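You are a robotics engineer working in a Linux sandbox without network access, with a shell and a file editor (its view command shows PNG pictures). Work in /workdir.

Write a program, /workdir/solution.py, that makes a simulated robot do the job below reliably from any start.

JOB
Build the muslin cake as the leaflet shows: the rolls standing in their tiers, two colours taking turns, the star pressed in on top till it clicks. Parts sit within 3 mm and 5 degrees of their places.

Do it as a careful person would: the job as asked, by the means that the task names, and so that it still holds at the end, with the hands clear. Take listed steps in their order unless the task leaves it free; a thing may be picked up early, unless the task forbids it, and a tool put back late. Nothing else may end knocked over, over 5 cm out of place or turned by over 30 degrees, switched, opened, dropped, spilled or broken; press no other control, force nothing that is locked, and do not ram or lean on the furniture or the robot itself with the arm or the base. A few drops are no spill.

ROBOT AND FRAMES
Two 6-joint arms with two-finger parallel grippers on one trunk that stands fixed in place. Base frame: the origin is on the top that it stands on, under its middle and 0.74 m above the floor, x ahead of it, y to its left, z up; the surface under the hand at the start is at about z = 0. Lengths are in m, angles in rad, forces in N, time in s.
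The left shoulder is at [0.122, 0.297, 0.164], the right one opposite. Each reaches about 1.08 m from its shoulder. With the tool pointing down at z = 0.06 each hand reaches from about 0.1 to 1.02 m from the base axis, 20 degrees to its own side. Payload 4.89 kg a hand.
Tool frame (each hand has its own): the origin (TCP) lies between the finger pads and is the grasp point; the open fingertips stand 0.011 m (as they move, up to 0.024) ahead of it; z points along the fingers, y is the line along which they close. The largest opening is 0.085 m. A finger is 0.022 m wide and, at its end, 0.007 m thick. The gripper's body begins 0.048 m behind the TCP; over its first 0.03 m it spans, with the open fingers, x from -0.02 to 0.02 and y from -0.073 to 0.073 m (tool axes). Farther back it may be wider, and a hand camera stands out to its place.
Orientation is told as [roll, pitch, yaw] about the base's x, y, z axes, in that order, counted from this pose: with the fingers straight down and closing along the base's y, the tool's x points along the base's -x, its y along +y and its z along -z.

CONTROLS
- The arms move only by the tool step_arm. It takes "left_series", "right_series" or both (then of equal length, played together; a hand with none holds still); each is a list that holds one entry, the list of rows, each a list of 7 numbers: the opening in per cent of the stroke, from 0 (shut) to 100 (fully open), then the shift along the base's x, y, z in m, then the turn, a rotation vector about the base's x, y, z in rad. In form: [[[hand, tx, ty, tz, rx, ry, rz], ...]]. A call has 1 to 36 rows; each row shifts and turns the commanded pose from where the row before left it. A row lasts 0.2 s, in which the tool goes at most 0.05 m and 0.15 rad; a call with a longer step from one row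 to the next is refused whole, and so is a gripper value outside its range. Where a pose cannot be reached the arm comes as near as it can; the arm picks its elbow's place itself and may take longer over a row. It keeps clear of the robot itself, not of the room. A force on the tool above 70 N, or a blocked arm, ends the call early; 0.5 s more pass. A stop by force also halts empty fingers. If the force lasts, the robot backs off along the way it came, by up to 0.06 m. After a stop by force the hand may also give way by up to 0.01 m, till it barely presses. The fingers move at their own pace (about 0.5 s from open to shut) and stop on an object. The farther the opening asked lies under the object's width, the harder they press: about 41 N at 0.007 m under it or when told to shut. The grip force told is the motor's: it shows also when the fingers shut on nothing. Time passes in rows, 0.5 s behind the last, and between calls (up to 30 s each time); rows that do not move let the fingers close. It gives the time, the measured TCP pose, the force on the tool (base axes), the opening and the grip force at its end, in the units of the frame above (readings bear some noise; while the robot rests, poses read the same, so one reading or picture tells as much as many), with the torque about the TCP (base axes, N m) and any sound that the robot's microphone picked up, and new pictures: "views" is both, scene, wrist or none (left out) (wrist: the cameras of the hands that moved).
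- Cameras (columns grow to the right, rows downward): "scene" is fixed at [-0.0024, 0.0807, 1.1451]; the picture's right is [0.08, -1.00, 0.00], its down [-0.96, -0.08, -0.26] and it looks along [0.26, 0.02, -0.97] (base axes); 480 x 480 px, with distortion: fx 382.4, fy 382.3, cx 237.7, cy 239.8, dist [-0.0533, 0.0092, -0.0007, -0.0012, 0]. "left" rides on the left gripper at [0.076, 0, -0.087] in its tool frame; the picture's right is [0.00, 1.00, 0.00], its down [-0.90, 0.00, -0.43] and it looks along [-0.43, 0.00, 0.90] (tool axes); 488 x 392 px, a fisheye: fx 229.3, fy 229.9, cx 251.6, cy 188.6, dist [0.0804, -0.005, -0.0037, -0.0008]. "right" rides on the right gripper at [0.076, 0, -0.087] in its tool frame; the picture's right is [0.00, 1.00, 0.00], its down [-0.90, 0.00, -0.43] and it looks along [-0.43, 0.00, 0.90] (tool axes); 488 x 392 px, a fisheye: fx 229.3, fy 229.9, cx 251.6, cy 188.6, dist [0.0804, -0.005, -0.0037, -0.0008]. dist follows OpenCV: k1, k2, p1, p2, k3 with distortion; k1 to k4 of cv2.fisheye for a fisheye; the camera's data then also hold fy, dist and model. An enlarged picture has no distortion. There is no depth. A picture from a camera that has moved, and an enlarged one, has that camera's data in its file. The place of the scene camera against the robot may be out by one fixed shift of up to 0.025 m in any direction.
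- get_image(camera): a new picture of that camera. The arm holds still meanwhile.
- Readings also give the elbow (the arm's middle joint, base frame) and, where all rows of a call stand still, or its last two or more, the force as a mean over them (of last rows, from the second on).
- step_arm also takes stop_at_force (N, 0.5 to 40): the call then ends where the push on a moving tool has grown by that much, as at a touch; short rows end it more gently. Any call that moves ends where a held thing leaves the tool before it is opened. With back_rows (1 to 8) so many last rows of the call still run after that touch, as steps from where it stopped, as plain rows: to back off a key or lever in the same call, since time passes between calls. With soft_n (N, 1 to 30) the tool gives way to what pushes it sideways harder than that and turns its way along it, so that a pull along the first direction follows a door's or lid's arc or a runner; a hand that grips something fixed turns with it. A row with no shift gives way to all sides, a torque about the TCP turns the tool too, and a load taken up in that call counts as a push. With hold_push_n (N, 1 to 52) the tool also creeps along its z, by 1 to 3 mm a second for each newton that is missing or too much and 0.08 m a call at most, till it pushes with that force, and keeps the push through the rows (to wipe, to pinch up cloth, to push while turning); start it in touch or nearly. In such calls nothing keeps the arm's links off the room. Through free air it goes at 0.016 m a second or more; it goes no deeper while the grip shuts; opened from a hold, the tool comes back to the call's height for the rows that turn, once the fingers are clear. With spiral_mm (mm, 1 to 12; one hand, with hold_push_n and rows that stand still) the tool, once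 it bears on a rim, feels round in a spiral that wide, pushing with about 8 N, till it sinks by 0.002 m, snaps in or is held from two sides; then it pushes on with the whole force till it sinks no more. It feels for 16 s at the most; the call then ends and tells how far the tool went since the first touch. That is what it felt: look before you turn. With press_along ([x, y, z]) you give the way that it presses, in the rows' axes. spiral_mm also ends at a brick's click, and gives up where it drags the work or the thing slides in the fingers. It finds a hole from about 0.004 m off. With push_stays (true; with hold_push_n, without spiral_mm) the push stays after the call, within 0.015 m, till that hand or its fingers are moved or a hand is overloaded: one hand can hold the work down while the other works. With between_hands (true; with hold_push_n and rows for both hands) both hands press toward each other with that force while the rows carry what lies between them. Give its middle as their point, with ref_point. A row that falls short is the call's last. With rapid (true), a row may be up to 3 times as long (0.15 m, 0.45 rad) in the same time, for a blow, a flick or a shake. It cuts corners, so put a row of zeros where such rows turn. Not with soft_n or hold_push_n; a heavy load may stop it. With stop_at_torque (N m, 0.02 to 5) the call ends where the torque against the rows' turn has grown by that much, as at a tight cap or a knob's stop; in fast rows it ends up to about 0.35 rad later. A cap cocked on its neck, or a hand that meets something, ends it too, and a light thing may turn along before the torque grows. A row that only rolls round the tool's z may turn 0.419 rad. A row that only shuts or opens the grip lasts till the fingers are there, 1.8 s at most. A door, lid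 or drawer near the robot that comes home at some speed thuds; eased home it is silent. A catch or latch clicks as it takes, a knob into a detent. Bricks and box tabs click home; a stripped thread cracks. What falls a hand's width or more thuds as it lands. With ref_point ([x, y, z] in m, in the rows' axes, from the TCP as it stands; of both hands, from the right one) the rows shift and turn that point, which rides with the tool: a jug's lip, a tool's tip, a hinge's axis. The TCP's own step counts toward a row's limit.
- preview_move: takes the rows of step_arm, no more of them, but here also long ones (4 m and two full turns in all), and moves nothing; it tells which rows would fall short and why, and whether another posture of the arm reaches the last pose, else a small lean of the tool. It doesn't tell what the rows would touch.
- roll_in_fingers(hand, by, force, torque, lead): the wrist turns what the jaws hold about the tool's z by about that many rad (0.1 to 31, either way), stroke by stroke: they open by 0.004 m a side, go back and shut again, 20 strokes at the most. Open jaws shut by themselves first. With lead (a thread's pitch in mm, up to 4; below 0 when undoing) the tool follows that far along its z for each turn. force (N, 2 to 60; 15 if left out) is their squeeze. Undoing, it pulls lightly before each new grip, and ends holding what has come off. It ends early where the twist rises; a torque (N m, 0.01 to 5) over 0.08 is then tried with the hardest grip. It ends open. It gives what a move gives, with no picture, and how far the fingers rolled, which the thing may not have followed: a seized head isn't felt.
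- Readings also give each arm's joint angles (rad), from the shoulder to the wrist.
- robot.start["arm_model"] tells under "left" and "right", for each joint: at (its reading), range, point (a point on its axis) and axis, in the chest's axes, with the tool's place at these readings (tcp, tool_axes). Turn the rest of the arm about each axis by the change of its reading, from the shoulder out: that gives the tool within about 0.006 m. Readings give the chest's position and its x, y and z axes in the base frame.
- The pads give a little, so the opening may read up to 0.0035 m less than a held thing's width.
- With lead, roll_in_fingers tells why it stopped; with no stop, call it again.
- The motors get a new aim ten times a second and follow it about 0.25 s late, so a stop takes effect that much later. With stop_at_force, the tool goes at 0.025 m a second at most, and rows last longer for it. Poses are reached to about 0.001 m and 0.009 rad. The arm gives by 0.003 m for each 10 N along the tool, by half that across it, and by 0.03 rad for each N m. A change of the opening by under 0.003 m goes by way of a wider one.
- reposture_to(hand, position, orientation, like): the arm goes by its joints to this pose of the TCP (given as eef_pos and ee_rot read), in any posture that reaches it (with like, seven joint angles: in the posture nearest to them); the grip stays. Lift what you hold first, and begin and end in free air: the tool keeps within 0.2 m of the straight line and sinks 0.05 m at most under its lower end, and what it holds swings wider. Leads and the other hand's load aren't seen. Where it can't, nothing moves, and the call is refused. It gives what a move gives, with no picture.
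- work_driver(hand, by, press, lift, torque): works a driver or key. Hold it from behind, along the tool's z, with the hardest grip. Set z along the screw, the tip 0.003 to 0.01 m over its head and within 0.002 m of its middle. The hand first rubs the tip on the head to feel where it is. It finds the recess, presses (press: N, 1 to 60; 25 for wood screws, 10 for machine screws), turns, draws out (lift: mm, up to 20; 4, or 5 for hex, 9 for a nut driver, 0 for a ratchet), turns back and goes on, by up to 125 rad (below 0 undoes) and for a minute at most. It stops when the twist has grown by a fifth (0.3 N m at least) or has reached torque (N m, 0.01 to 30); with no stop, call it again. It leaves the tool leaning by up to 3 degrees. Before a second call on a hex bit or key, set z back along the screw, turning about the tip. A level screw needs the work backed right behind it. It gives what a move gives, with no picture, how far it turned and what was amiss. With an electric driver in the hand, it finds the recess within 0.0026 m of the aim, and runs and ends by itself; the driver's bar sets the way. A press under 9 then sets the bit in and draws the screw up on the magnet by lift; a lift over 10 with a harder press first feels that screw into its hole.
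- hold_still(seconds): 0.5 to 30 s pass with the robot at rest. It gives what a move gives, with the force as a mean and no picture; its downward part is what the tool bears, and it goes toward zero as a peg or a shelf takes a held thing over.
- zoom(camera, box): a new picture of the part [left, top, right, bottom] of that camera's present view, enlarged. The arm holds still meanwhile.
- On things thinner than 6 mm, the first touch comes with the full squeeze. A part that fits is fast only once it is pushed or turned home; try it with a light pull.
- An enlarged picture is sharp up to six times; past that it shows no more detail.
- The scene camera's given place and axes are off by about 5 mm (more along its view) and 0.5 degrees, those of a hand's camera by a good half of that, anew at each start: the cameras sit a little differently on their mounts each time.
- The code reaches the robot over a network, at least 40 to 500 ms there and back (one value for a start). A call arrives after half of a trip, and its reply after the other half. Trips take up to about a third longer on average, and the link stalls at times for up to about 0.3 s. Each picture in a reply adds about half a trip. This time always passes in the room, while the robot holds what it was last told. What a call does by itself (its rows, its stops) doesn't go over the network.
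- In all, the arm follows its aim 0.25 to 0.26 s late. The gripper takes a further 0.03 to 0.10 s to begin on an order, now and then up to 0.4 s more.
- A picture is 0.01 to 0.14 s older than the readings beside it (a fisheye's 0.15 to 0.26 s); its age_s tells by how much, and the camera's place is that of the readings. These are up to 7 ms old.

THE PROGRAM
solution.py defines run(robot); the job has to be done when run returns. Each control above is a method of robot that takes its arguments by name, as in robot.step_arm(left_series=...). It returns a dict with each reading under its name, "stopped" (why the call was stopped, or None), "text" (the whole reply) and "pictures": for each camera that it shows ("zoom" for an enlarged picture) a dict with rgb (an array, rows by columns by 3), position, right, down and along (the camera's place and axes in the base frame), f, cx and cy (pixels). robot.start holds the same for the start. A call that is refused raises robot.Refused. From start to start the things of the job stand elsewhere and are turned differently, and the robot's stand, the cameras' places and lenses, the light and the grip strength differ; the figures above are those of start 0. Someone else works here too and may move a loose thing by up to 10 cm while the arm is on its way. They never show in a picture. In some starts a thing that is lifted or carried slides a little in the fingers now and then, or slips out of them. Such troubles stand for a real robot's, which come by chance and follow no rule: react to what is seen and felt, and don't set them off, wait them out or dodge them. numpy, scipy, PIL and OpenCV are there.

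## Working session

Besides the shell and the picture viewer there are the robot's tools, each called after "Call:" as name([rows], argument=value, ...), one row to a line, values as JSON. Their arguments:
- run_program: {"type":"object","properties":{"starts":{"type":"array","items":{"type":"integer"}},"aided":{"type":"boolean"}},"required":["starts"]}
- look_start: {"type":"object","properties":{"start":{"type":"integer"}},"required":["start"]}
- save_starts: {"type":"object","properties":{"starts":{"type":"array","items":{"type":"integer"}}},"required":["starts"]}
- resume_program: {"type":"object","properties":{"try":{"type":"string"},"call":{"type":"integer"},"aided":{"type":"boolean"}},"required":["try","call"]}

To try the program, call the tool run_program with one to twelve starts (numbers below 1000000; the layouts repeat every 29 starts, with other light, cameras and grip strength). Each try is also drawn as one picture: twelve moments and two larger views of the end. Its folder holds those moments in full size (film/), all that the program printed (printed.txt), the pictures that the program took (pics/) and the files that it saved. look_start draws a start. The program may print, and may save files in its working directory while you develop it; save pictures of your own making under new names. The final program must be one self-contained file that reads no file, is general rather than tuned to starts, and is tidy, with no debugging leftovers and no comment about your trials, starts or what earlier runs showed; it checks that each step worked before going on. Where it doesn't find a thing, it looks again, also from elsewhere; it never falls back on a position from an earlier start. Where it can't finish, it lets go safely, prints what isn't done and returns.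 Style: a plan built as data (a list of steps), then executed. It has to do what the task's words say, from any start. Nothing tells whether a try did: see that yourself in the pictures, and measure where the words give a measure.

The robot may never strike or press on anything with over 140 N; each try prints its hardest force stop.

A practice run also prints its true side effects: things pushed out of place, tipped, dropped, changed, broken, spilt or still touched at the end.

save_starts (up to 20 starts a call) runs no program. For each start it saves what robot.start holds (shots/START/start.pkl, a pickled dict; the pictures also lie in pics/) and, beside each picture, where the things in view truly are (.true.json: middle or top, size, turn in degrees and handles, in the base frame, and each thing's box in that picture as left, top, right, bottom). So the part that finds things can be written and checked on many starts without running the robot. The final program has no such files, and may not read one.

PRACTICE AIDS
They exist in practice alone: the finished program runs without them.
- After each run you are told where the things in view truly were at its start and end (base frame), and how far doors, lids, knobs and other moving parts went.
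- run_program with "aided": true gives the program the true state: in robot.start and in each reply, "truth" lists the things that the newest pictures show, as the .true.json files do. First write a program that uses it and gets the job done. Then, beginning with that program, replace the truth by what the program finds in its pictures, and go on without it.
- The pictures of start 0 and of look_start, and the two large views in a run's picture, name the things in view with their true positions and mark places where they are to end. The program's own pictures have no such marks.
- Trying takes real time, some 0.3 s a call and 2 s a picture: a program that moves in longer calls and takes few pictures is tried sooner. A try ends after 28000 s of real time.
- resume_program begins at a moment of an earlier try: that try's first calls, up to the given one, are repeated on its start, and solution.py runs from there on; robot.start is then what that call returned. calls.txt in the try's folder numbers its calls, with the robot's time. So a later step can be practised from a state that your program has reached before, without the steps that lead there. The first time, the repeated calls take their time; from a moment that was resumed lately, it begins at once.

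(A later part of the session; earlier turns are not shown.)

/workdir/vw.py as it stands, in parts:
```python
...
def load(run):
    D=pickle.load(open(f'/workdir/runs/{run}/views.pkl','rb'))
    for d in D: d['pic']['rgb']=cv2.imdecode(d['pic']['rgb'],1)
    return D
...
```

Call:
run_program(starts=[9,10,3,5,6,7], aided=true)

```text
start 9: the program ran to its end; ended at 1673 s after 884 calls; force stops 0; side effects: none; picture: runs/017_start9/film.png
truly, at the start (base frame, m): cake board middle [0.327, 0.387, 0.059], turned -95.0 degrees; rolled muslin middle [0.172, 0.321, 0.038], turned -92.0 degrees; rolled muslin middle [0.332, 0.559, 0.038], turned 124.0 degrees; rolled muslin middle [0.603, 0.706, 0.038], turned 85.0 degrees; rolled muslin middle [0.302, 0.693, 0.038], turned -179.0 degrees; rolled muslin middle [0.173, 0.579, 0.038], turned 155.0 degrees; rolled muslin middle [0.09, 0.659, 0.038], turned -149.0 degrees; wide cake tier middle [0.458, 0.611, 0.04], turned -86.0 degrees; rolled face cloth middle [0.479, 0.437, 0.029], turned 51.0 degrees; rolled face cloth middle [0.44, 0.055, 0.029], turned 180.0 degrees; rolled face cloth middle [0.486, 0.245, 0.029], turned 179.0 degrees; rolled face cloth middle [0.496, -0.002, 0.029], turned 113.0 degrees; rolled face cloth middle [0.113, -0.047, 0.029], turned 43.0 degrees; rolled face cloth middle [0.279, 0.042, 0.029], turned 139.0 degrees; narrow cake tier middle [0.291, 0.172, 0.025], turned 138.0 degrees; rolled sock middle [0.426, -0.091, 0.022], turned -154.0 degrees
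truly, at the end (base frame, m): cake board middle [0.327, 0.387, 0.059], turned -95.0 degrees; rolled muslin middle [0.305, 0.426, 0.062], turned -94.0 degrees; rolled muslin middle [0.349, 0.426, 0.062], turned 121.0 degrees; rolled muslin middle [0.462, 0.5, 0.038], turned -176.0 degrees; rolled muslin middle [0.371, 0.387, 0.062], turned 153.0 degrees; rolled muslin middle [0.161, 0.16, 0.038], turned -147.0 degrees; wide cake tier middle [0.458, 0.611, 0.04], turned -86.0 degrees; rolled face cloth middle [0.479, 0.437, 0.029], turned 51.0 degrees; rolled face cloth middle [0.44, 0.055, 0.029], turned 180.0 degrees; rolled face cloth middle [0.486, 0.245, 0.029], turned 179.0 degrees; rolled face cloth middle [0.496, -0.002, 0.029], turned 113.0 degrees; rolled face cloth middle [0.113, -0.047, 0.029], turned 43.0 degrees; rolled face cloth middle [0.279, 0.042, 0.029], turned 139.0 degrees; narrow cake tier middle [0.291, 0.172, 0.025], turned 138.0 degrees; rolled sock middle [0.426, -0.091, 0.022], turned -154.0 degrees; rolled sock middle [0.328, -0.097, 0.022], turned 166.0 degrees
stand muslin 4 (white) in the board: no white muslin can be brought to the cake
stand muslin 4 (white) in the board: no white muslin can be brought to the cake
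stand muslin 4 (white) in the board: no white muslin can be brought to the cake
stand muslin 4 (white) in the board: no white muslin can be brought to the cake
stand muslin 4 (white) in the board: no white muslin can be brought to the cake
stand muslin 4 (white) in the board: no white muslin can be brought to the cake
Not done: stand muslin 4 (white) in the board; stand muslin 5 (blue) in the board; stand muslin 6 (white) in the board; put the wide tier on the peg; stand face cloth 1 (yellow) in the wide tier; stand face cloth 2 (green) in the wide tier; stand face cloth 3 (yellow) in the wide tier; stand face cloth 4 (green) in the wide tier; stand face cloth 5 (yellow) in the wide tier; stand face cloth 6 (green) in the wide tier; put the narrow tier on the peg; stand sock 1 (pink) in the narrow tier; stand sock 2 (pink) in the narrow tier; stand sock 3 (pink) in the narrow tier; stand sock 4 (pink) in the narrow tier; stand sock 5 (pink) in the narrow tier; press the star in; take the hands clear

start 10: the program ran to its end; ended at 1222 s after 724 calls; force stops 0; side effects: none; picture: runs/017_start10/film.png
truly, at the start (base frame, m): cake board middle [0.229, 0.075, 0.059], turned -69.0 degrees; rolled muslin middle [0.173, 0.306, 0.038], turned 14.0 degrees; rolled muslin middle [0.469, 0.214, 0.038], turned 139.0 degrees; rolled muslin middle [0.445, 0.119, 0.038], turned 108.0 degrees; rolled muslin middle [0.341, 0.302, 0.038], turned 178.0 degrees; rolled muslin middle [0.637, 0.332, 0.038], turned 38.0 degrees; rolled muslin middle [0.167, 0.382, 0.038], turned 102.0 degrees; wide cake tier middle [0.466, 0.323, 0.04], turned -91.0 degrees; rolled face cloth middle [0.424, -0.132, 0.029], turned 9.0 degrees; rolled face cloth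 middle [0.293, -0.23, 0.029], turned 72.0 degrees; rolled face cloth middle [0.357, -0.348, 0.029], turned 117.0 degrees; rolled face cloth middle [0.26, -0.133, 0.029], turned -107.0 degrees; rolled face cloth middle [0.511, -0.165, 0.029], turned -163.0 degrees; narrow cake tier middle [0.474, -0.015, 0.025], turned 137.0 degrees; rolled sock middle [0.546, -0.334, 0.022], turned 175.0 degrees; rolled sock middle [0.362, -0.287, 0.022], turned 85.0 degrees
truly, at the end (base frame, m): cake board middle [0.229, 0.075, 0.059], turned -68.0 degrees; rolled muslin middle [0.207, 0.113, 0.062], turned -1.0 degrees; rolled muslin middle [0.185, 0.075, 0.062], turned 136.0 degrees; rolled muslin middle [0.274, 0.076, 0.062], turned 106.0 degrees; rolled muslin middle [0.251, 0.114, 0.062], turned 175.0 degrees; wide cake tier middle [0.229, 0.075, 0.141], turned -91.0 degrees; rolled face cloth middle [0.264, 0.076, 0.134], turned 8.0 degrees; rolled face cloth middle [0.195, 0.074, 0.134], turned 68.0 degrees; rolled face cloth middle [0.212, 0.045, 0.134], turned 144.0 degrees; rolled face cloth middle [0.246, 0.104, 0.134], turned -108.0 degrees; rolled face cloth middle [0.212, 0.105, 0.134], turned -156.0 degrees; rolled face cloth middle [0.245, 0.044, 0.134], turned -4.0 degrees; narrow cake tier middle [0.229, 0.074, 0.189], turned 138.0 degrees; rolled sock middle [0.236, 0.097, 0.19], turned -123.0 degrees; rolled sock middle [0.208, 0.061, 0.19], turned -175.0 degrees; rolled sock middle [0.209, 0.088, 0.19], turned 91.0 degrees
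stand face cloth 6 (green) in the wide tier: the green face cloth slipped out of the fingers
The cake is built.

start 3: the program ran to its end; ended at 1455 s after 979 calls; force stops 0; side effects: none; picture: runs/017_start3/film.png
truly, at the start (base frame, m): cake board middle [0.32, 0.07, 0.059], turned -90.0 degrees; rolled muslin middle [0.279, 0.523, 0.038], turned -73.0 degrees; rolled muslin middle [0.285, 0.294, 0.038], turned -43.0 degrees; rolled muslin middle [0.161, 0.163, 0.038], turned -178.0 degrees; rolled muslin middle [0.309, 0.43, 0.038], turned 55.0 degrees; rolled muslin middle [0.482, 0.198, 0.038], turned -34.0 degrees; rolled muslin middle [0.204, 0.367, 0.038], turned -174.0 degrees; wide cake tier middle [0.414, 0.313, 0.04], turned 178.0 degrees; rolled face cloth middle [0.349, 0.218, 0.029], turned 94.0 degrees; rolled face cloth middle [0.31, -0.14, 0.029], turned -18.0 degrees; rolled face cloth middle [0.386, -0.245, 0.029], turned -154.0 degrees; rolled face cloth middle [0.515, 0.08, 0.029], turned -116.0 degrees; rolled face cloth middle [0.481, -0.069, 0.029], turned 51.0 degrees; rolled face cloth middle [0.22, -0.078, 0.029], turned 56.0 degrees; narrow cake tier middle [0.191, -0.25, 0.025], turned -116.0 degrees; rolled sock middle [0.405, -0.317, 0.022], turned 35.0 degrees
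truly, at the end (base frame, m): cake board middle [0.32, 0.07, 0.059], turned -90.0 degrees; rolled muslin middle [0.299, 0.03, 0.062], turned -78.0 degrees; rolled muslin middle [0.342, 0.109, 0.062], turned -46.0 degrees; rolled muslin middle [0.275, 0.07, 0.062], turned 37.0 degrees; rolled muslin middle [0.298, 0.109, 0.062], turned -38.0 degrees; rolled muslin middle [0.343, 0.03, 0.062], turned -175.0 degrees; wide cake tier middle [0.319, 0.07, 0.141], turned 178.0 degrees; rolled face cloth middle [0.336, 0.041, 0.134], turned -26.0 degrees; rolled face cloth middle [0.302, 0.039, 0.134], turned -151.0 degrees; rolled face cloth middle [0.285, 0.069, 0.134], turned -120.0 degrees; rolled face cloth middle [0.302, 0.099, 0.134], turned 47.0 degrees; narrow cake tier middle [0.319, 0.071, 0.189], turned -117.0 degrees; rolled sock middle [0.3, 0.085, 0.19], turned 41.0 degrees; rolled sock middle [0.326, 0.094, 0.19], turned 176.0 degrees; rolled sock middle [0.326, 0.049, 0.19], turned 6.0 degrees; rolled sock middle [0.3, 0.056, 0.19], turned 144.0 degrees
press the star in: no gold star is in sight and reach
press the star in: no gold star is in sight and reach
press the star in: no gold star is in sight and reach
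press the star in: no gold star is in sight and reach
press the star in: no gold star is in sight and reach
press the star in: no gold star is in sight and reach
Not done: press the star in; take the hands clear

start 5: the program ran to its end; ended at 1198 s after 706 calls; force stops 0; side effects: none; picture: runs/017_start5/film.png
truly, at the start (base frame, m): cake board middle [0.174, -0.105, 0.059], turned 92.0 degrees; rolled muslin middle [0.503, -0.035, 0.038], turned -39.0 degrees; rolled muslin middle [0.287, 0.133, 0.038], turned 103.0 degrees; rolled muslin middle [0.237, 0.217, 0.038], turned 175.0 degrees; rolled muslin middle [0.297, 0.397, 0.038], turned 2.0 degrees; rolled muslin middle [0.217, 0.36, 0.038], turned 119.0 degrees; rolled muslin middle [0.236, 0.285, 0.038], turned 168.0 degrees; wide cake tier middle [0.475, 0.209, 0.04], turned -90.0 degrees; rolled face cloth middle [0.149, 0.041, 0.029], turned 114.0 degrees; rolled face cloth middle [0.354, -0.26, 0.029], turned -125.0 degrees; rolled face cloth middle [0.242, -0.31, 0.029], turned -48.0 degrees; rolled face cloth middle [0.389, -0.053, 0.029], turned 144.0 degrees; rolled face cloth middle [0.405, -0.198, 0.029], turned -170.0 degrees; narrow cake tier middle [0.483, -0.237, 0.025], turned -92.0 degrees; rolled sock middle [0.306, -0.403, 0.022], turned 109.0 degrees; rolled sock middle [0.353, -0.403, 0.022], turned -98.0 degrees
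truly, at the end (base frame, m): cake board middle [0.173, -0.105, 0.059], turned 92.0 degrees; rolled muslin middle [0.151, -0.066, 0.062], turned -27.0 degrees; rolled muslin middle [0.196, -0.066, 0.062], turned 100.0 degrees; rolled muslin middle [0.218, -0.104, 0.062], turned 157.0 degrees; rolled muslin middle [0.196, -0.143, 0.062], turned 1.0 degrees; rolled muslin middle [0.15, -0.143, 0.062], turned 41.0 degrees; rolled muslin middle [0.128, -0.105, 0.062], turned 150.0 degrees; wide cake tier middle [0.174, -0.104, 0.141], turned -90.0 degrees; rolled face cloth middle [0.207, -0.104, 0.134], turned 157.0 degrees; rolled face cloth middle [0.14, -0.103, 0.134], turned -128.0 degrees; rolled face cloth middle [0.156, -0.135, 0.134], turned -11.0 degrees; rolled face cloth middle [0.19, -0.075, 0.134], turned 142.0 degrees; rolled face cloth middle [0.157, -0.075, 0.134], turned 46.0 degrees; rolled face cloth middle [0.191, -0.134, 0.134], turned -170.0 degrees; narrow cake tier middle [0.174, -0.104, 0.189], turned -92.0 degrees; rolled sock middle [0.198, -0.103, 0.19], turned 121.0 degrees
stand face cloth 5 (yellow) in the wide tier: the yellow face cloth is not where it was
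The cake is built.

start 6: the program ran to its end; ended at 1019 s after 647 calls; force stops 0; side effects: none; picture: runs/017_start6/film.png
truly, at the start (base frame, m): cake board middle [0.326, 0.097, 0.059], turned -97.0 degrees; rolled muslin middle [0.511, 0.053, 0.038], turned 168.0 degrees; rolled muslin middle [0.471, 0.548, 0.038], turned -49.0 degrees; rolled muslin middle [0.51, 0.224, 0.038], turned -165.0 degrees; rolled muslin middle [0.145, 0.246, 0.038], turned -34.0 degrees; rolled muslin middle [0.269, 0.389, 0.038], turned -9.0 degrees; rolled muslin middle [0.593, 0.394, 0.038], turned 68.0 degrees; wide cake tier middle [0.346, 0.283, 0.04], turned -81.0 degrees; rolled face cloth middle [0.159, 0.076, 0.029], turned 18.0 degrees; rolled face cloth middle [0.496, -0.185, 0.029], turned -69.0 degrees; rolled face cloth middle [0.415, -0.156, 0.029], turned 9.0 degrees; rolled face cloth middle [0.104, -0.073, 0.029], turned 78.0 degrees; rolled face cloth middle [0.31, -0.083, 0.029], turned -88.0 degrees; rolled face cloth middle [0.348, -0.333, 0.029], turned -50.0 degrees; narrow cake tier middle [0.522, -0.336, 0.025], turned 51.0 degrees; rolled sock middle [0.43, -0.231, 0.022], turned 157.0 degrees
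truly, at the end (base frame, m): cake board middle [0.326, 0.097, 0.059], turned -97.0 degrees; rolled muslin middle [0.371, 0.097, 0.062], turned 165.0 degrees; rolled muslin middle [0.35, 0.059, 0.062], turned -49.0 degrees; rolled muslin middle [0.304, 0.137, 0.062], turned -168.0 degrees; rolled muslin middle [0.349, 0.136, 0.062], turned 38.0 degrees; rolled muslin middle [0.303, 0.059, 0.062], turned -14.0 degrees; rolled muslin middle [0.281, 0.098, 0.062], turned 51.0 degrees; wide cake tier middle [0.326, 0.097, 0.141], turned -81.0 degrees; rolled face cloth middle [0.36, 0.098, 0.134], turned 30.0 degrees; rolled face cloth middle [0.292, 0.096, 0.134], turned -73.0 degrees; rolled face cloth middle [0.31, 0.067, 0.134], turned 6.0 degrees; rolled face cloth middle [0.343, 0.127, 0.134], turned 75.0 degrees; rolled face cloth middle [0.31, 0.127, 0.134], turned -92.0 degrees; rolled face cloth middle [0.344, 0.067, 0.134], turned 11.0 degrees; narrow cake tier middle [0.326, 0.097, 0.189], turned 51.0 degrees; rolled sock middle [0.306, 0.083, 0.19], turned 160.0 degrees
stand muslin 2 (white) in the board: the white muslin slipped out of the fingers
The cake is built.

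start 7: the program ran to its end; ended at 1334 s after 763 calls; force stops 0; side effects: none; picture: runs/017_start7/film.png
truly, at the start (base frame, m): cake board middle [0.266, 0.0, 0.059], turned 5.0 degrees; rolled muslin middle [0.347, 0.491, 0.038], turned -163.0 degrees; rolled muslin middle [0.102, 0.172, 0.038], turned 58.0 degrees; rolled muslin middle [0.125, 0.258, 0.038], turned -53.0 degrees; rolled muslin middle [0.205, 0.305, 0.038], turned -108.0 degrees; rolled muslin middle [0.329, 0.289, 0.038], turned -3.0 degrees; rolled muslin middle [0.416, 0.104, 0.038], turned -96.0 degrees; wide cake tier middle [0.482, 0.216, 0.04], turned -100.0 degrees; rolled face cloth middle [0.182, -0.379, 0.029], turned -93.0 degrees; rolled face cloth middle [0.21, -0.443, 0.029], turned 18.0 degrees; rolled face cloth middle [0.335, -0.154, 0.029], turned 83.0 degrees; rolled face cloth middle [0.495, 0.099, 0.029], turned 48.0 degrees; rolled face cloth middle [0.263, -0.208, 0.029], turned 113.0 degrees; rolled face cloth middle [0.369, -0.396, 0.029], turned -54.0 degrees; narrow cake tier middle [0.436, -0.149, 0.025], turned -79.0 degrees; rolled sock middle [0.268, -0.381, 0.022], turned -51.0 degrees
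truly, at the end (base frame, m): cake board middle [0.265, 0.0, 0.059], turned 5.0 degrees; rolled muslin middle [0.22, 0.0, 0.062], turned 55.0 degrees; rolled muslin middle [0.243, -0.039, 0.062], turned -27.0 degrees; rolled muslin middle [0.287, -0.039, 0.062], turned -109.0 degrees; rolled muslin middle [0.31, 0.0, 0.062], turned -6.0 degrees; rolled muslin middle [0.288, 0.04, 0.062], turned -99.0 degrees; wide cake tier middle [0.265, 0.0, 0.141], turned -100.0 degrees; rolled face cloth middle [0.247, -0.029, 0.134], turned -156.0 degrees; rolled face cloth middle [0.28, -0.032, 0.134], turned 19.0 degrees; rolled face cloth middle [0.3, 0.0, 0.134], turned 81.0 degrees; rolled face cloth middle [0.282, 0.03, 0.134], turned 45.0 degrees; rolled face cloth middle [0.248, 0.031, 0.134], turned 112.0 degrees; rolled face cloth middle [0.231, 0.001, 0.134], turned -58.0 degrees; narrow cake tier middle [0.265, 0.0, 0.189], turned -76.0 degrees; rolled sock middle [0.273, 0.023, 0.19], turned 97.0 degrees; rolled sock middle [0.272, -0.023, 0.19], turned -47.0 degrees
stand face cloth 6 (green) in the wide tier: the green face cloth does not show in its place
The cake is built.
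```

```bash
cd /workdir; grep -v "^    " runs/017_start3/log.txt | sed -n '1,/== stand muslin 1/p' | cut -c1-190 | grep -v "^   <" | head -60; grep "star" runs/017_start3/log.txt | cut -c1-200 | head -40
```

```text
== look round the arms' feet clock 0.0 0.0 cpu 0 wall 0
loose
leaflets [] 0
== find the board and the parts clock 6.1 14.9 cpu 4 wall 23
  fit_tray <board [322.5, 70.0, 0.0] ax[0.0, 0.0] s0.94> -> <board [322.0, 74.6, 7.6] ax[-0.5, -0.2] s1.00> 0.3s T[1.6, 4.4, 7.6] cam[1.6, 4.4] tilt 0 yaw -90.0
  fit_tray <board [322.5, 70.0, 0.0] ax[0.0, 0.0] s0.94> -> <board [317.3, 62.7, 3.2] ax[-0.1, 0.5] s0.53> 0.3s T[-2.8, -6.8, 3.2] cam[-2.8, -6.8] tilt 0 yaw -90.0
  fit_tray <board [322.5, 70.0, 0.0] ax[0.0, 0.0] s0.94> -> <board [318.2, 61.6, 2.6] ax[-0.0, 0.2] s0.97> 0.2s T[-1.8, -8.2, 2.6] cam[-1.8, -8.2] tilt 0 yaw -90.0
  fit_tray <board [322.5, 70.0, 0.0] ax[0.0, 0.0] s0.94> -> <board [328.1, 68.2, 2.9] ax[-0.3, 0.2] s1.00> 0.2s T[7.8, -1.6, 2.9] cam[7.8, -1.6] tilt 0 yaw -90.0
  fit_tray <board [322.5, 70.0, 0.0] ax[0.0, 0.0] s0.94> -> <board [321.8, 67.8, 8.1] ax[-0.6, 0.2] s1.00> 0.2s T[1.3, -2.0, 8.1] cam[1.3, -2.0] tilt 0 yaw -90.0
  fit_mount <board [322.5, 70.0, 0.0] ax[0.0, 0.0] s0.94> -> ([0.5, -5.7, 5.7, 4.1, 5.9, -2.0], 0.40063977082781893) 1.6s 
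  fit_tray <board [322.5, 70.0, 0.0] ax[0.0, 0.0] s0.94> -> <board [318.2, 66.2, -3.2] ax[-0.1, 0.4] s1.00> 0.2s T[-1.9, -3.3, -3.2] cam[-1.9, -3.3] tilt 0 yaw -90.0
  fit_tray <board [322.5, 70.0, 0.0] ax[0.0, 0.0] s0.94> -> <board [321.3, 74.1, -1.6] ax[-0.1, -0.4] s0.98> 0.2s T[1.2, 3.7, -1.6] cam[1.1, 3.7] tilt 0 yaw -90.0
  fit_tray <board [322.5, 70.0, 0.0] ax[0.0, 0.0] s0.94> -> <board [322.3, 70.4, -4.6] ax[-0.4, 0.0] s0.99> 0.2s T[1.8, 0.4, -4.6] cam[1.8, 0.4] tilt 0 yaw -90.0
  fit_tray <board [322.5, 70.0, 0.0] ax[0.0, 0.0] s0.94> -> <board [320.3, 67.9, -3.7] ax[-0.2, 0.3] s1.00> 0.2s T[0.1, -1.8, -3.7] cam[0.1, -1.8] tilt 0 yaw -90.0
  fit_tray <board [322.5, 70.0, 0.0] ax[0.0, 0.0] s0.94> -> <board [324.5, 68.4, -1.6] ax[-0.7, -0.1] s0.96> 0.2s T[3.8, -1.7, -1.6] cam[3.8, -1.7] tilt 0 yaw -90.0
  fit_mount <board [322.5, 70.0, 0.0] ax[0.0, 0.0] s0.94> -> ([1.3, -0.5, -3.5, 6.7, 1.6, -4.3], 0.40955494211029997) 1.4s 
  fit_roll <white muslin [282.5, 292.5, 0.0] ax[0.0, 0.0] s0.57> -> <white muslin [284.1, 293.8, 0.0] ax[0.0, 0.0] s0.86> 0.0s T[-0.9, -0.2, -0.5] cam[-0.2, 0.9] tilt 0 yaw -43.0
  fit_roll <white muslin [307.5, 432.5, 0.0] ax[0.0, 0.0] s0.57> -> <white muslin [307.9, 430.4, 0.0] ax[0.0, 0.0] s0.88> 0.0s T[-1.1, 0.4, -0.5] cam[0.4, 1.1] tilt 0 yaw 55.0
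  fit_roll <white muslin [205.0, 365.0, 0.0] ax[0.0, 0.0] s0.50> -> None 0.0s T[1.0, -2.0, -0.5] cam[-0.0, 2.2] tilt 0 yaw -174.0
  fit_roll <white muslin [612.5, -147.5, 0.0] ax[0.0, 0.0] s0.42> -> None 0.0s T[131.5, -78.5, 8.5] cam[-131.7, 78.2] tilt 0 yaw 51.0 rolled face cloth [0.033, 0.033, 0.058]
  fit_roll <white muslin [585.0, -142.5, 0.0] ax[0.0, 0.0] s0.37> -> None 0.0s T[104.0, -73.5, 8.5] cam[-103.8, 73.7] tilt 0 yaw 51.0 rolled face cloth [0.033, 0.033, 0.058]
  fit_roll <white muslin [195.0, 365.0, 0.0] ax[0.0, 0.0] s0.35> -> <white muslin [204.0, 367.1, 0.0] ax[0.0, 0.0] s0.89> 0.1s T[-0.0, 0.1, -0.5] cam[0.1, 0.1] tilt 0 yaw -174.0
loose
leaflets [array([ 0.52      , -0.868     ,  0.23467369]), array([0.56      , 0.068     , 0.23122838])] 911
== choose where the rings begin clock 265.2 240.0 cpu 77 wall 336
phase 0.0
loose
leaflets [array([ 0.52      , -0.868     ,  0.23467369]), array([0.56      , 0.068     , 0.23122838])] 911
== move the parts that the cake would cut off clock 265.2 240.0 cpu 78 wall 339
loose
leaflets [array([ 0.52      , -0.868     ,  0.23467369]), array([0.56      , 0.068     , 0.23122838])] 911
== stand muslin 1 (blue) in the board clock 265.2 240.0 cpu 78 wall 339
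== press the star in clock 928.0 959.1 cpu 104 wall 881
!! SETBACK ('no gold star is in sight and reach',)
!! SETBACK ('no gold star is in sight and reach',)
!! SETBACK ('no gold star is in sight and reach',)
!! SETBACK ('no gold star is in sight and reach',)
!! SETBACK ('no gold star is in sight and reach',)
!! SETBACK ('no gold star is in sight and reach',)
```

```bash
cd /workdir && grep -v "^    mv\|^    pic" runs/017_start9/log.txt | sed -n '/^phase/,$p' | grep -v "^   <" | cut -c1-220 | head -70
```

```text
phase 0.0
loose
leaflets [array([0.565     , 0.372     , 0.36285639]), array([ 0.53      , -0.56      ,  0.28886098])] 1082
== move the parts that the cake would cut off clock 292.1 269.0 cpu 81 wall 350
  fit_star <star [271.1, 834.8, 0.3] ax[0.0, 0.0] s0.93> -> <star [270.3, 836.5, -4.7] ax[0.0, 0.0] s0.88> 0.4s T[-31.7, 143.5, -3.2] cam[145.6, -19.4] tilt 0 yaw -179.0 rolled muslin [0.044, 0.044, 0.075]
  fit_roll <white muslin [89.5, 660.4, 0.0] ax[0.0, 0.0] s0.90> -> <white muslin [89.7, 660.3, 0.0] ax[0.0, 0.0] s0.84> 0.0s T[-0.3, 1.3, -0.5] cam[-0.3, 1.3] tilt 0 yaw -149.0
  fit_roll <white muslin [301.4, 694.3, 0.0] ax[0.0, 0.0] s0.88> -> <white muslin [301.4, 693.8, 0.0] ax[0.0, 0.0] s0.88> 0.0s T[-0.6, 0.8, -0.5] cam[-0.6, 0.8] tilt 0 yaw -179.0
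  fit_roll <blue muslin [172.5, 580.0, 0.0] ax[0.0, 0.0] s0.78> -> <blue muslin [173.0, 579.2, 0.0] ax[0.0, 0.0] s0.87> 0.0s T[0.0, 0.2, -0.5] cam[0.1, -0.2] tilt 0 yaw 155.0
  fit_roll <blue muslin [172.5, 320.0, 0.0] ax[0.0, 0.0] s0.66> -> <blue muslin [172.0, 321.9, 0.0] ax[0.0, 0.0] s0.88> 0.0s T[-0.0, 0.9, -0.5] cam[0.9, -0.2] tilt 0 yaw -92.0
loose
leaflets [array([0.565     , 0.372     , 0.36285639]), array([ 0.53      , -0.56      ,  0.28886098])] 1082
== stand muslin 1 (blue) in the board clock 499.8 465.5 cpu 102 wall 496
  choose -> (<blue muslin [480.0, 160.0, 0.0] ax[0.0, -0.0] s0.78>, M(11.3,left,park[181.6, -843.8, 420.0],P([483.5, 162.0, 72.6],0.52,0.00),(0.48, 0.004))) 0.2s 
  fit_roll <blue muslin [480.0, 160.0, 0.0] ax[0.0, -0.0] s0.78> -> <blue muslin [481.1, 159.9, 0.0] ax[0.0, -0.0] s0.89> 0.0s T[0.1, 0.9, -0.5] cam[0.5, 0.8] tilt 0 yaw 155.0
  fit_tray <board [327.5, 390.0, 0.0] ax[0.0, 0.0] s1.27> -> <board [326.3, 388.0, 0.0] ax[0.0, 0.0] s1.00> 0.1s T[-0.7, 1.0, 0.0] cam[-0.2, 1.2] tilt 0 yaw -95.0
  fit_roll <blue muslin [378.5, 417.5, 152.9] ax[-0.0, 0.3] s0.78> -> <blue muslin [377.5, 417.7, 152.9] ax[-0.0, 0.3] s0.85> 0.0s T[-0.5, -0.2, 0.4] cam[-0.5, 0.1] tilt 0 yaw 153.0
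  fit_roll <blue muslin [378.5, 417.5, 147.9] ax[-0.0, 0.3] s0.78> -> <blue muslin [381.4, 419.5, 147.9] ax[-0.0, 0.3] s0.81> 0.0s T[3.3, 1.7, -4.6] cam[3.8, -0.0] tilt 0 yaw 153.0
  fit_roll <blue muslin [378.5, 417.5, 142.9] ax[-0.0, 0.3] s0.78> -> None 0.0s T[0.5, -0.4, -9.6] cam[0.3, -0.5] tilt 0 yaw 153.0
  fit_roll <blue muslin [378.5, 417.5, 137.9] ax[-0.0, 0.3] s0.78> -> None 0.0s T[0.5, -0.4, -14.6] cam[0.3, -0.6] tilt 0 yaw 153.0 rolled muslin [0.044, 0.044, 0.075]
  fit_roll <blue muslin [378.5, 417.5, 152.8] ax[-0.0, 0.3] s0.78> -> <blue muslin [377.6, 417.7, 152.8] ax[-0.0, 0.3] s0.84> 0.0s T[-0.4, -0.1, 0.3] cam[-0.4, 0.1] tilt 0 yaw 153.0
  fit_shifted_roll <blue muslin [378.5, 417.5, 152.9] ax[-0.0, 0.3] s0.78> -> <blue muslin [377.6, 417.7, 152.8] ax[-0.0, 0.3] s0.84> 0.1s T[-0.4, -0.1, 0.3] cam[-0.4, 0.1] tilt 0 yaw 153.0
  fit_roll <blue muslin [371.7, 388.4, 24.0] ax[0.0, 0.0] s0.00> -> <blue muslin [370.6, 388.3, 24.0] ax[0.0, 0.0] s0.88> 0.0s T[-0.4, 1.3, -0.5] cam[0.3, 1.3] tilt 0 yaw 153.0
== stand muslin 2 (white) in the board clock 537.0 465.5 cpu 103 wall 521
  choose -> (<white muslin [331.5, 560.2, 0.0] ax[0.0, 0.0] s0.88>, M(11.4,left,park[181.6, -843.8, 420.0],P([331.5, 564.2, 72.6],1.57,0.00),(1.52, 0.004))) 0.3s 
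  fit_roll <white muslin [331.5, 560.2, 0.0] ax[0.0, 0.0] s0.88> -> <white muslin [331.7, 559.8, 0.0] ax[0.0, 0.0] s0.86> 0.0s T[-0.3, 0.8, -0.5] cam[0.8, 0.3] tilt 0 yaw 124.0
  fit_tray <board [326.3, 388.0, 0.0] ax[0.0, 0.0] s1.27> -> <board [326.2, 388.2, 0.0] ax[0.0, 0.0] s1.00> 0.1s T[-0.8, 1.2, 0.0] cam[1.1, 0.9] tilt 0 yaw -95.0
  fit_roll <white muslin [329.9, 449.7, 155.2] ax[-0.1, 0.3] s0.88> -> <white muslin [329.9, 449.8, 155.2] ax[-0.1, 0.3] s0.82> 0.0s T[-0.2, 1.0, -0.3] cam[1.0, 0.2] tilt 0 yaw 121.0
  fit_roll <white muslin [329.9, 449.7, 150.2] ax[-0.1, 0.3] s0.88> -> <white muslin [330.2, 454.2, 150.2] ax[-0.1, 0.3] s0.76> 0.0s T[0.1, 5.4, -5.3] cam[5.4, 0.2] tilt 0 yaw 121.0
  fit_roll <white muslin [329.9, 449.6, 145.2] ax[-0.1, 0.3] s0.88> -> None 0.0s T[-0.2, 0.8, -10.3] cam[0.8, 0.2] tilt 0 yaw 121.0 rolled muslin [0.044, 0.044, 0.075]
  fit_roll <white muslin [329.9, 449.6, 140.2] ax[-0.1, 0.3] s0.88> -> None 0.0s T[-0.1, 0.8, -15.3] cam[0.8, 0.2] tilt 0 yaw 121.0 rolled muslin [0.044, 0.044, 0.075]
  fit_roll <white muslin [329.9, 449.7, 155.2] ax[-0.1, 0.3] s0.88> -> <white muslin [329.9, 449.8, 155.2] ax[-0.1, 0.3] s0.82> 0.0s T[-0.2, 1.0, -0.3] cam[1.0, 0.2] tilt 0 yaw 121.0
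  fit_shifted_roll <white muslin [329.9, 449.7, 155.2] ax[-0.1, 0.3] s0.88> -> <white muslin [329.9, 449.8, 155.2] ax[-0.1, 0.3] s0.82> 0.1s T[-0.2, 1.0, -0.3] cam[1.0, 0.2] tilt 0 yaw 121.0
  fit_roll <white muslin [348.7, 427.6, 24.0] ax[0.0, 0.0] s0.00> -> <white muslin [347.3, 427.4, 24.0] ax[0.0, 0.0] s0.86> 0.0s T[0.3, 1.4, -0.5] cam[1.5, -0.2] tilt 0 yaw 121.0
== stand muslin 3 (blue) in the board clock 575.7 465.5 cpu 104 wall 549
  choose -> (<blue muslin [180.0, 60.0, 0.0] ax[-0.0, 0.0] s0.66>, M(9.9,left,park[181.6, -843.8, 420.0],P([176.5, 62.0, 72.6],5.76,0.00),(5.71, -0.004))) 0.4s 
  fit_roll <blue muslin [180.0, 60.0, 0.0] ax[-0.0, 0.0] s0.66> -> <blue muslin [180.3, 58.9, 0.0] ax[-0.0, 0.0] s0.89> 0.0s T[-0.7, 0.9, -0.5] cam[-1.1, 0.5] tilt 0 yaw -92.0
  fit_tray <board [326.2, 388.2, 0.0] ax[0.0, 0.0] s1.27> -> <board [326.3, 387.9, 0.0] ax[0.0, 0.0] s1.00> 0.1s T[-0.7, 0.9, 0.0] cam[-1.0, 0.4] tilt 0 yaw -95.0
  fit_roll <blue muslin [385.5, 351.3, 156.1] ax[-0.2, -0.1] s0.66> -> <blue muslin [385.2, 351.9, 156.1] ax[-0.2, -0.1] s0.82> 0.0s T[-0.9, 0.8, -0.4] cam[-1.2, 0.2] tilt 0 yaw -94.0
  fit_roll <blue muslin [385.6, 351.3, 151.1] ax[-0.2, -0.1] s0.66> -> <blue muslin [389.2, 349.2, 151.1] ax[-0.2, -0.1] s0.79> 0.0s T[3.1, -1.8, -5.4] cam[3.6, 0.1] tilt 0 yaw -94.0
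  fit_roll <blue muslin [385.6, 351.3, 146.1] ax[-0.2, -0.1] s0.66> -> None 0.0s T[-0.5, 0.3, -10.4] cam[-0.6, -0.1] tilt 0 yaw -94.0 rolled muslin [0.044, 0.044, 0.075]
  fit_roll <blue muslin [385.6, 351.3, 141.1] ax[-0.2, -0.1] s0.66> -> None 0.0s T[-0.5, 0.3, -15.4] cam[-0.6, -0.1] tilt 0 yaw -94.0 rolled muslin [0.044, 0.044, 0.075]
  fit_roll <blue muslin [385.5, 351.3, 156.1] ax[-0.2, -0.1] s0.66> -> <blue muslin [385.2, 351.9, 156.1] ax[-0.2, -0.1] s0.82> 0.0s T[-0.9, 0.8, -0.4] cam[-1.2, 0.2] tilt 0 yaw -94.0
  fit_shifted_roll <blue muslin [385.5, 351.3, 156.1] ax[-0.2, -0.1] s0.66> -> <blue muslin [385.2, 351.9, 156.1] ax[-0.2, -0.1] s0.82> 0.1s T[-0.9, 0.8, -0.4] cam[-1.2, 0.2] tilt 0 yaw -94.0
  fit_roll <blue muslin [303.6, 427.2, 24.0] ax[0.0, 0.0] s0.00> -> <blue muslin [304.8, 427.1, 24.0] ax[0.0, 0.0] s0.87> 0.0s T[-0.2, 1.1, -0.5] cam[-0.8, 0.8] tilt 0 yaw -94.0
== stand muslin 4 (white) in the board clock 617.6 465.5 cpu 105 wall 578
  choose -> (<white muslin [460.0, 500.0, 0.0] ax[0.0, 0.0] s0.88>, M(20.0,left,park[181.6, -843.8, 420.0],P([460.0, 500.0, 72.6],1.05,0.00),None)) 1.8s 
  fit_roll <white muslin [460.0, 500.0, 0.0] ax[0.0, 0.0] s0.88> -> <white muslin [459.8, 501.3, 0.0] ax[0.0, 0.0] s0.84> 0.0s T[-0.2, 1.3, -0.5] cam[1.0, 0.9] tilt 0 yaw -179.0
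  choose -> (<white muslin [340.0, 560.0, 0.0] ax[-0.0, 0.0] s0.88>, M(20.0,left,park[181.6, -843.8, 420.0],P([340.0, 560.0, 72.6],0.00,0.00),None)) 3.0s 
  fit_roll <white muslin [340.0, 560.0, 0.0] ax[-0.0, 0.0] s0.88> -> <white muslin [339.2, 560.7, 0.0] ax[-0.0, 0.0] s0.83> 0.0s T[-0.8, 0.7, -0.5] cam[-0.8, 0.7] tilt 0 yaw -179.0
  choose -> (<white muslin [460.0, 500.0, 0.0] ax[-0.0, 0.0] s0.88>, M(20.0,left,park[181.6, -843.8, 420.0],P([460.0, 500.0, 72.6],1.05,0.00),None)) 1.6s 
  fit_roll <white muslin [460.0, 500.0, 0.0] ax[-0.0, 0.0] s0.88> -> <white muslin [459.5, 499.8, 0.0] ax[-0.0, 0.0] s0.87> 0.0s T[-0.5, 0.8, -0.5] cam[0.5, 0.8] tilt 0 yaw -179.0
  choose -> (<white muslin [340.0, 560.0, 0.0] ax[0.0, 0.0] s0.88>, M(20.0,left,park[181.6, -843.8, 420.0],P([340.0, 560.0, 72.6],0.00,0.00),None)) 2.6s 
  fit_roll <white muslin [340.0, 560.0, 0.0] ax[0.0, 0.0] s0.88> -> <white muslin [339.7, 560.3, 0.0] ax[0.0, 0.0] s0.84> 0.0s T[-0.3, 1.3, -0.5] cam[-0.3, 1.3] tilt 0 yaw -178.0
  choose -> (<white muslin [460.0, 500.0, 0.0] ax[0.0, 0.0] s0.88>, M(20.0,left,park[181.6, -843.8, 420.0],P([460.0, 500.0, 72.6],1.05,0.00),None)) 1.8s 
  fit_roll <white muslin [460.0, 500.0, 0.0] ax[0.0, 0.0] s0.88> -> <white muslin [462.5, 504.2, 0.0] ax[0.0, 0.0] s0.87> 0.0s T[-0.5, 1.2, -0.5] cam[0.8, 1.0] tilt 0 yaw -178.0
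!! SETBACK ('no white muslin can be brought to the cake',)
  choose -> (<white muslin [340.0, 560.0, 0.0] ax[-0.0, -0.0] s0.88>, M(20.0,left,park[181.6, -843.8, 420.0],P([340.0, 560.0, 72.6],0.00,0.00),None)) 3.3s 
  fit_roll <white muslin [340.0, 560.0, 0.0] ax[-0.0, -0.0] s0.88> -> <white muslin [338.5, 559.4, 0.0] ax[-0.0, -0.0] s0.87> 0.0s T[-0.5, 1.4, -0.5] cam[-0.5, 1.4] tilt 0 yaw -178.0
  choose -> (<white muslin [460.0, 500.0, 0.0] ax[-0.0, 0.0] s0.88>, M(20.0,left,park[181.6, -843.8, 420.0],P([460.0, 500.0, 72.6],1.05,0.00),None)) 1.7s 
  fit_roll <white muslin [460.0, 500.0, 0.0] ax[-0.0, 0.0] s0.88> -> <white muslin [459.9, 501.2, 0.0] ax[-0.0, 0.0] s0.86> 0.0s T[-0.1, 1.2, -0.5] cam[1.0, 0.7] tilt 0 yaw -177.0
  choose -> (<white muslin [340.0, 560.0, 0.0] ax[-0.0, -0.0] s0.88>, M(20.0,left,park[181.6, -843.8, 420.0],P([340.0, 560.0, 72.6],0.00,0.00),None)) 2.6s 
  fit_roll <white muslin [340.0, 560.0, 0.0] ax[-0.0, -0.0] s0.88> -> <white muslin [339.8, 561.2, 0.0] ax[-0.0, -0.0] s0.84> 0.0s T[-0.2, 1.2, -0.5] cam[-0.2, 1.2] tilt 0 yaw -177.0
  choose -> (<white muslin [460.0, 500.0, 0.0] ax[-0.0, 0.0] s0.88>, M(20.0,left,park[181.6, -843.8, 420.0],P([460.0, 500.0, 72.6],1.05,0.00),None)) 2.0s 
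  fit_roll <white muslin [460.0, 500.0, 0.0] ax[-0.0, 0.0] s0.88> -> <white muslin [460.0, 502.0, 0.0] ax[-0.0, 0.0] s0.89> 0.1s T[-0.0, 1.0, -0.5] cam[0.8, 0.5] tilt 0 yaw -177.0
  choose -> (<white muslin [340.0, 560.0, 0.0] ax[-0.0, -0.0] s0.88>, M(20.0,left,park[181.6, -843.8, 420.0],P([340.0, 560.0, 72.6],0.00,0.00),None)) 2.8s 
  fit_roll <white muslin [340.0, 560.0, 0.0] ax[-0.0, -0.0] s0.88> -> <white muslin [337.7, 559.7, 0.0] ax[-0.0, -0.0] s0.83> 0.0s T[-0.3, 0.7, -0.5] cam[-0.3, 0.7] tilt 0 yaw -176.0
!! SETBACK ('no white muslin can be brought to the cake',)
  choose -> (<white muslin [460.0, 500.0, 0.0] ax[0.0, 0.0] s0.88>, M(20.0,left,park[181.6, -843.8, 420.0],P([460.0, 500.0, 72.6],1.05,0.00),None)) 2.1s 
  fit_roll <white muslin [460.0, 500.0, 0.0] ax[0.0, 0.0] s0.88> -> <white muslin [459.8, 503.3, 0.0] ax[0.0, 0.0] s0.84> 0.0s T[-0.2, 1.3, -0.5] cam[1.0, 0.8] tilt 0 yaw -176.0
  choose -> (<white muslin [340.0, 560.0, 0.0] ax[0.0, 0.0] s0.88>, M(20.0,left,park[181.6, -843.8, 420.0],P([340.0, 560.0, 72.6],0.00,0.00),None)) 3.1s 
```

View /workdir/runs/017_start3/film.png

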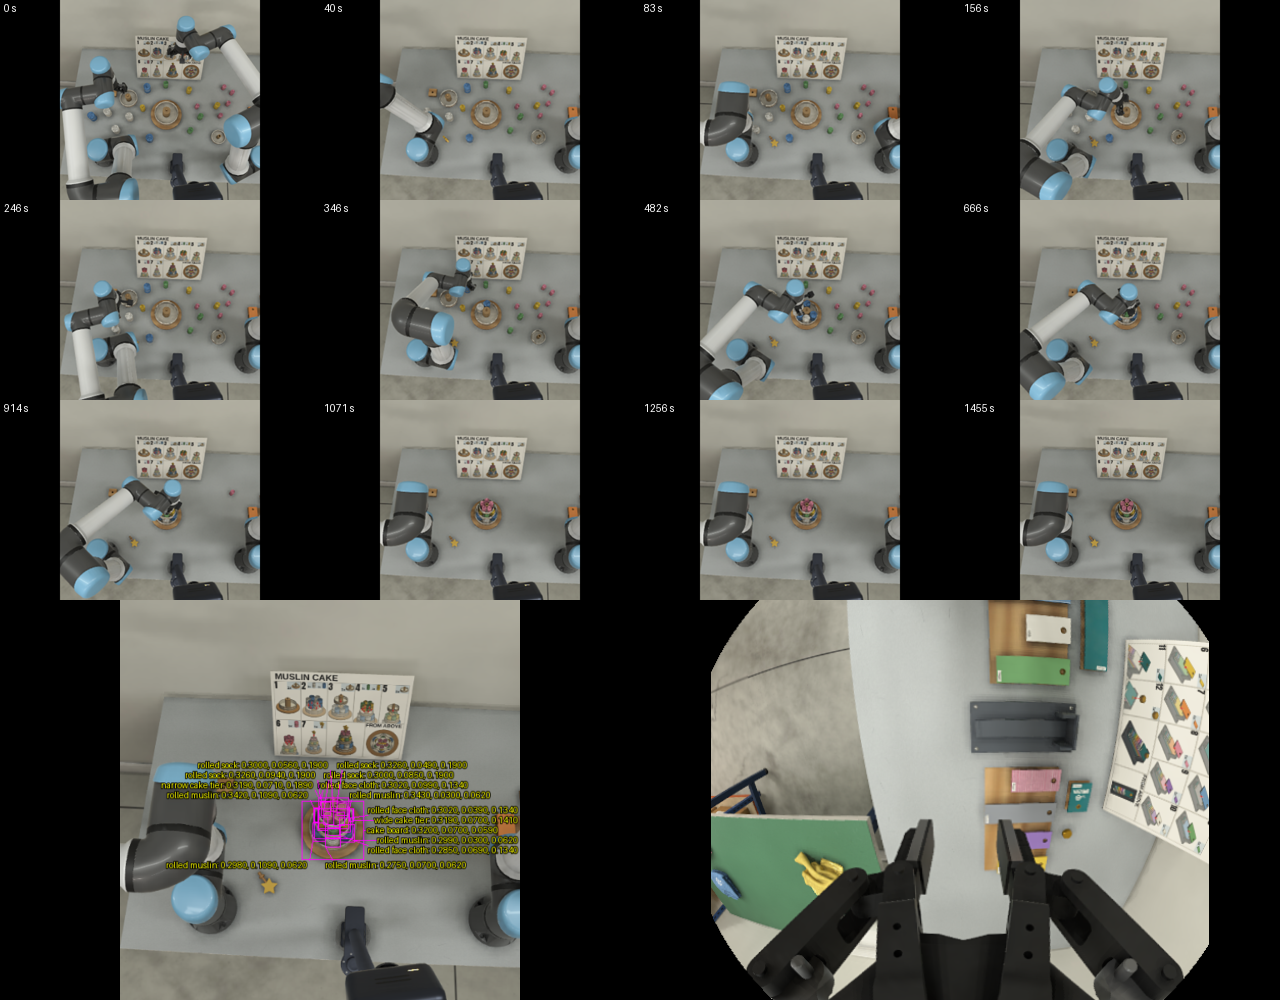

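```bash
cd /workdir && ls runs/017_start3/film; head -24 runs/017_start3/log.txt | cut -c1-200; head -30 runs/017_start3/calls.txt; cat vw.py; python3 - <<'E'
import vw
D=vw.load('017_start3')
for d in D[:40]:
    s=[(t['name'],t['centre'],t['tilt'],t['yaw'],t['size']) for t in d['truth'] if 'star' in t['name'] or 'topper' in t['name']]
    print(d['call'],d['arm'],len(d['truth']),s)
E
```

```text
00_0s.png
01_40s.png
02_83s.png
03_156s.png
04_246s.png
05_346s.png
06_482s.png
07_666s.png
08_914s.png
09_1071s.png
10_1256s.png
11_1455s.png
== look round the arms' feet clock 0.0 0.0 cpu 0 wall 0
    mv 2 l 8 P([498.8, 375.3, 330.0],0.21,-0.70) err [0.3, 0.4, 0.1] [0, 2, 3] F [0.0, 0.1, -0.3] w 85.1   
    pic 3 left wide
    mv 5 l 5 P([381.4, 350.6, 330.0],0.21,-0.60) err [-0.7, 0.4, -0.7] [-1, -6, 2] F [-0.3, 0.1, -0.2] w 85.1   
    pic 6 left wide
    mv 8 l 5 P([322.6, 338.3, 330.0],0.21,-0.20) err [1.1, 0.1, -0.2] [0, -1, 4] F [0.5, 0.3, 0.1] w 85.1   
    pic 9 left wide
    mv 11 r 10 P([364.2, -100.7, 330.0],0.50,-0.70) err [-0.5, 0.3, -0.6] [-3, -1, -3] F [1.0, -0.8, 0.3] w 85.1   
    pic 12 right wide
    mv 14 r 5 P([259.0, -158.4, 330.0],0.50,-0.60) err [-1.4, 0.3, -0.7] [2, -4, 0] F [-0.6, 0.5, -0.4] w 85.1   
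    pic 15 right wide
    mv 17 r 5 P([206.3, -187.2, 330.0],0.50,-0.20) err [-0.1, -0.8, 0.4] [1, 2, 2] F [0.1, 0.0, 0.1] w 85.1   
    pic 18 right wide
loose
   <white muslin [200.2, 370.0, 0.0] ax[0.0, 0.0] s0.53>
   <white muslin [167.7, -267.5, 0.0] ax[0.0, 0.0] s0.34>
   <narrow tier [230.2, -487.5, 0.0] ax[0.0, 0.0] s0.30>
leaflets [] 0
== find the board and the parts clock 6.1 14.9 cpu 4 wall 23
    mv 20 l 20 P([181.9, 843.7, 420.0],1.60,0.00) err [-0.7, 0.9, -0.7] [-2, 0, 0] F [0.1, 0.4, -1.2] w 85.1   
    mv 22 r 26 P([181.9, -843.7, 420.0],-1.60,0.00) err [-0.2, 0.5, 1.3] [-2, 2, -1] F [0.3, -0.4, 0.5] w 85.1   
    mv 24 l 16 P([122.5, 742.6, 330.0],0.30,0.35) err [1.1, -0.8, -0.2] [-2, -2, -3] F [0.1, -0.2, -0.5] w 85.1   
    pic 25 left wide
    mv 27 l 7 P([122.5, 742.6, 330.0],0.30,-0.30) err [-0.4, 0.0, 0.2] [2, -1, 1] F [0.4, 0.6, 0.0] w 85.1   
1 0.1 s preview_move
2 2.3 s step_arm
3 2.4 s get_image
4 2.6 s preview_move
5 4.2 s step_arm
6 4.2 s get_image
7 4.4 s preview_move
8 6.1 s step_arm
9 6.2 s get_image
10 8.6 s preview_move
11 11.2 s step_arm
12 11.2 s get_image
13 11.4 s preview_move
14 13.0 s step_arm
15 13.1 s get_image
16 13.3 s preview_move
17 14.9 s step_arm
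18 15.0 s get_image
19 16.8 s preview_move
20 21.4 s step_arm
21 21.6 s preview_move
22 27.5 s step_arm
23 27.6 s preview_move
24 31.4 s step_arm
25 31.5 s get_image
26 31.7 s preview_move
27 33.7 s step_arm
28 33.8 s get_image
29 34.0 s preview_move
30 36.4 s step_arm
import pickle,sys,numpy as np,cv2
def load(run):
    D=pickle.load(open(f'/workdir/runs/{run}/views.pkl','rb'))
    for d in D: d['pic']['rgb']=cv2.imdecode(d['pic']['rgb'],1)
    return D
if __name__=='__main__':
    D={d['call']:d for d in load(sys.argv[1])}; ims=[]
    for c in sys.argv[3:]:
        im=D[int(c)]['pic']['rgb'][:,:,::-1].copy(); im=cv2.copyMakeBorder(im,0,488-im.shape[0],0,0,0); cv2.putText(im,c,(5,25),0,.8,(0,0,255),2); ims.append(im)
    n=min(4,len(ims)); ims+=[ims[0]*0]*(-len(ims)%n); o=np.vstack([np.hstack(ims[i:i+n]) for i in range(0,len(ims),n)]); s=float(sys.argv[2])
    cv2.imwrite('/workdir/pics/a.png',cv2.resize(o,None,fx=s,fy=s,interpolation=cv2.INTER_AREA))
3 left 16 []
6 left 16 []
9 left 16 []
12 right 16 []
15 right 16 []
18 right 16 []
25 left 16 []
28 left 16 []
31 left 16 []
34 left 16 []
37 left 16 []
40 left 16 []
43 left 16 []
46 left 16 []
49 left 16 []
52 left 16 []
55 left 16 []
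60 right 16 []
63 right 16 []
66 right 16 []
69 right 16 []
72 right 16 []
75 right 16 []
78 right 16 []
81 right 16 []
84 right 16 []
87 right 16 []
90 right 16 []
95 left 16 []
98 left 16 []
101 left 16 []
104 left 16 []
107 left 16 []
112 right 16 []
115 right 16 []
118 right 16 []
121 right 16 []
124 right 16 []
129 left 16 []
132 left 16 []
```

```bash
cd /workdir && python3 vw.py 017_start3 0.9 3 6 9; ls shots/3 shots/3/pics; cat shots/3/pics/*scene.true.json | head -c 300
```

```text
shots/3:
pics
start.pkl

shots/3/pics:
000_left.json
000_left.png
000_left.true.json
000_right.json
000_right.png
000_right.true.json
000_scene.json
000_scene.png
000_scene.true.json
{"time_s": 0.0, "things": [{"name": "cake board", "centre": [0.32, 0.07, 0.059], "size": [0.192, 0.192, 0.118], "yaw": -90.0, "tilt": 0, "foot_top_z": [0.0, 0.118], "box": [218, 239, 292, 311]}, {"name": "rolled muslin", "centre": [0.279, 0.523, 0.038], "size": [0.044, 0.044, 0.075], "yaw": -73.0, "
```

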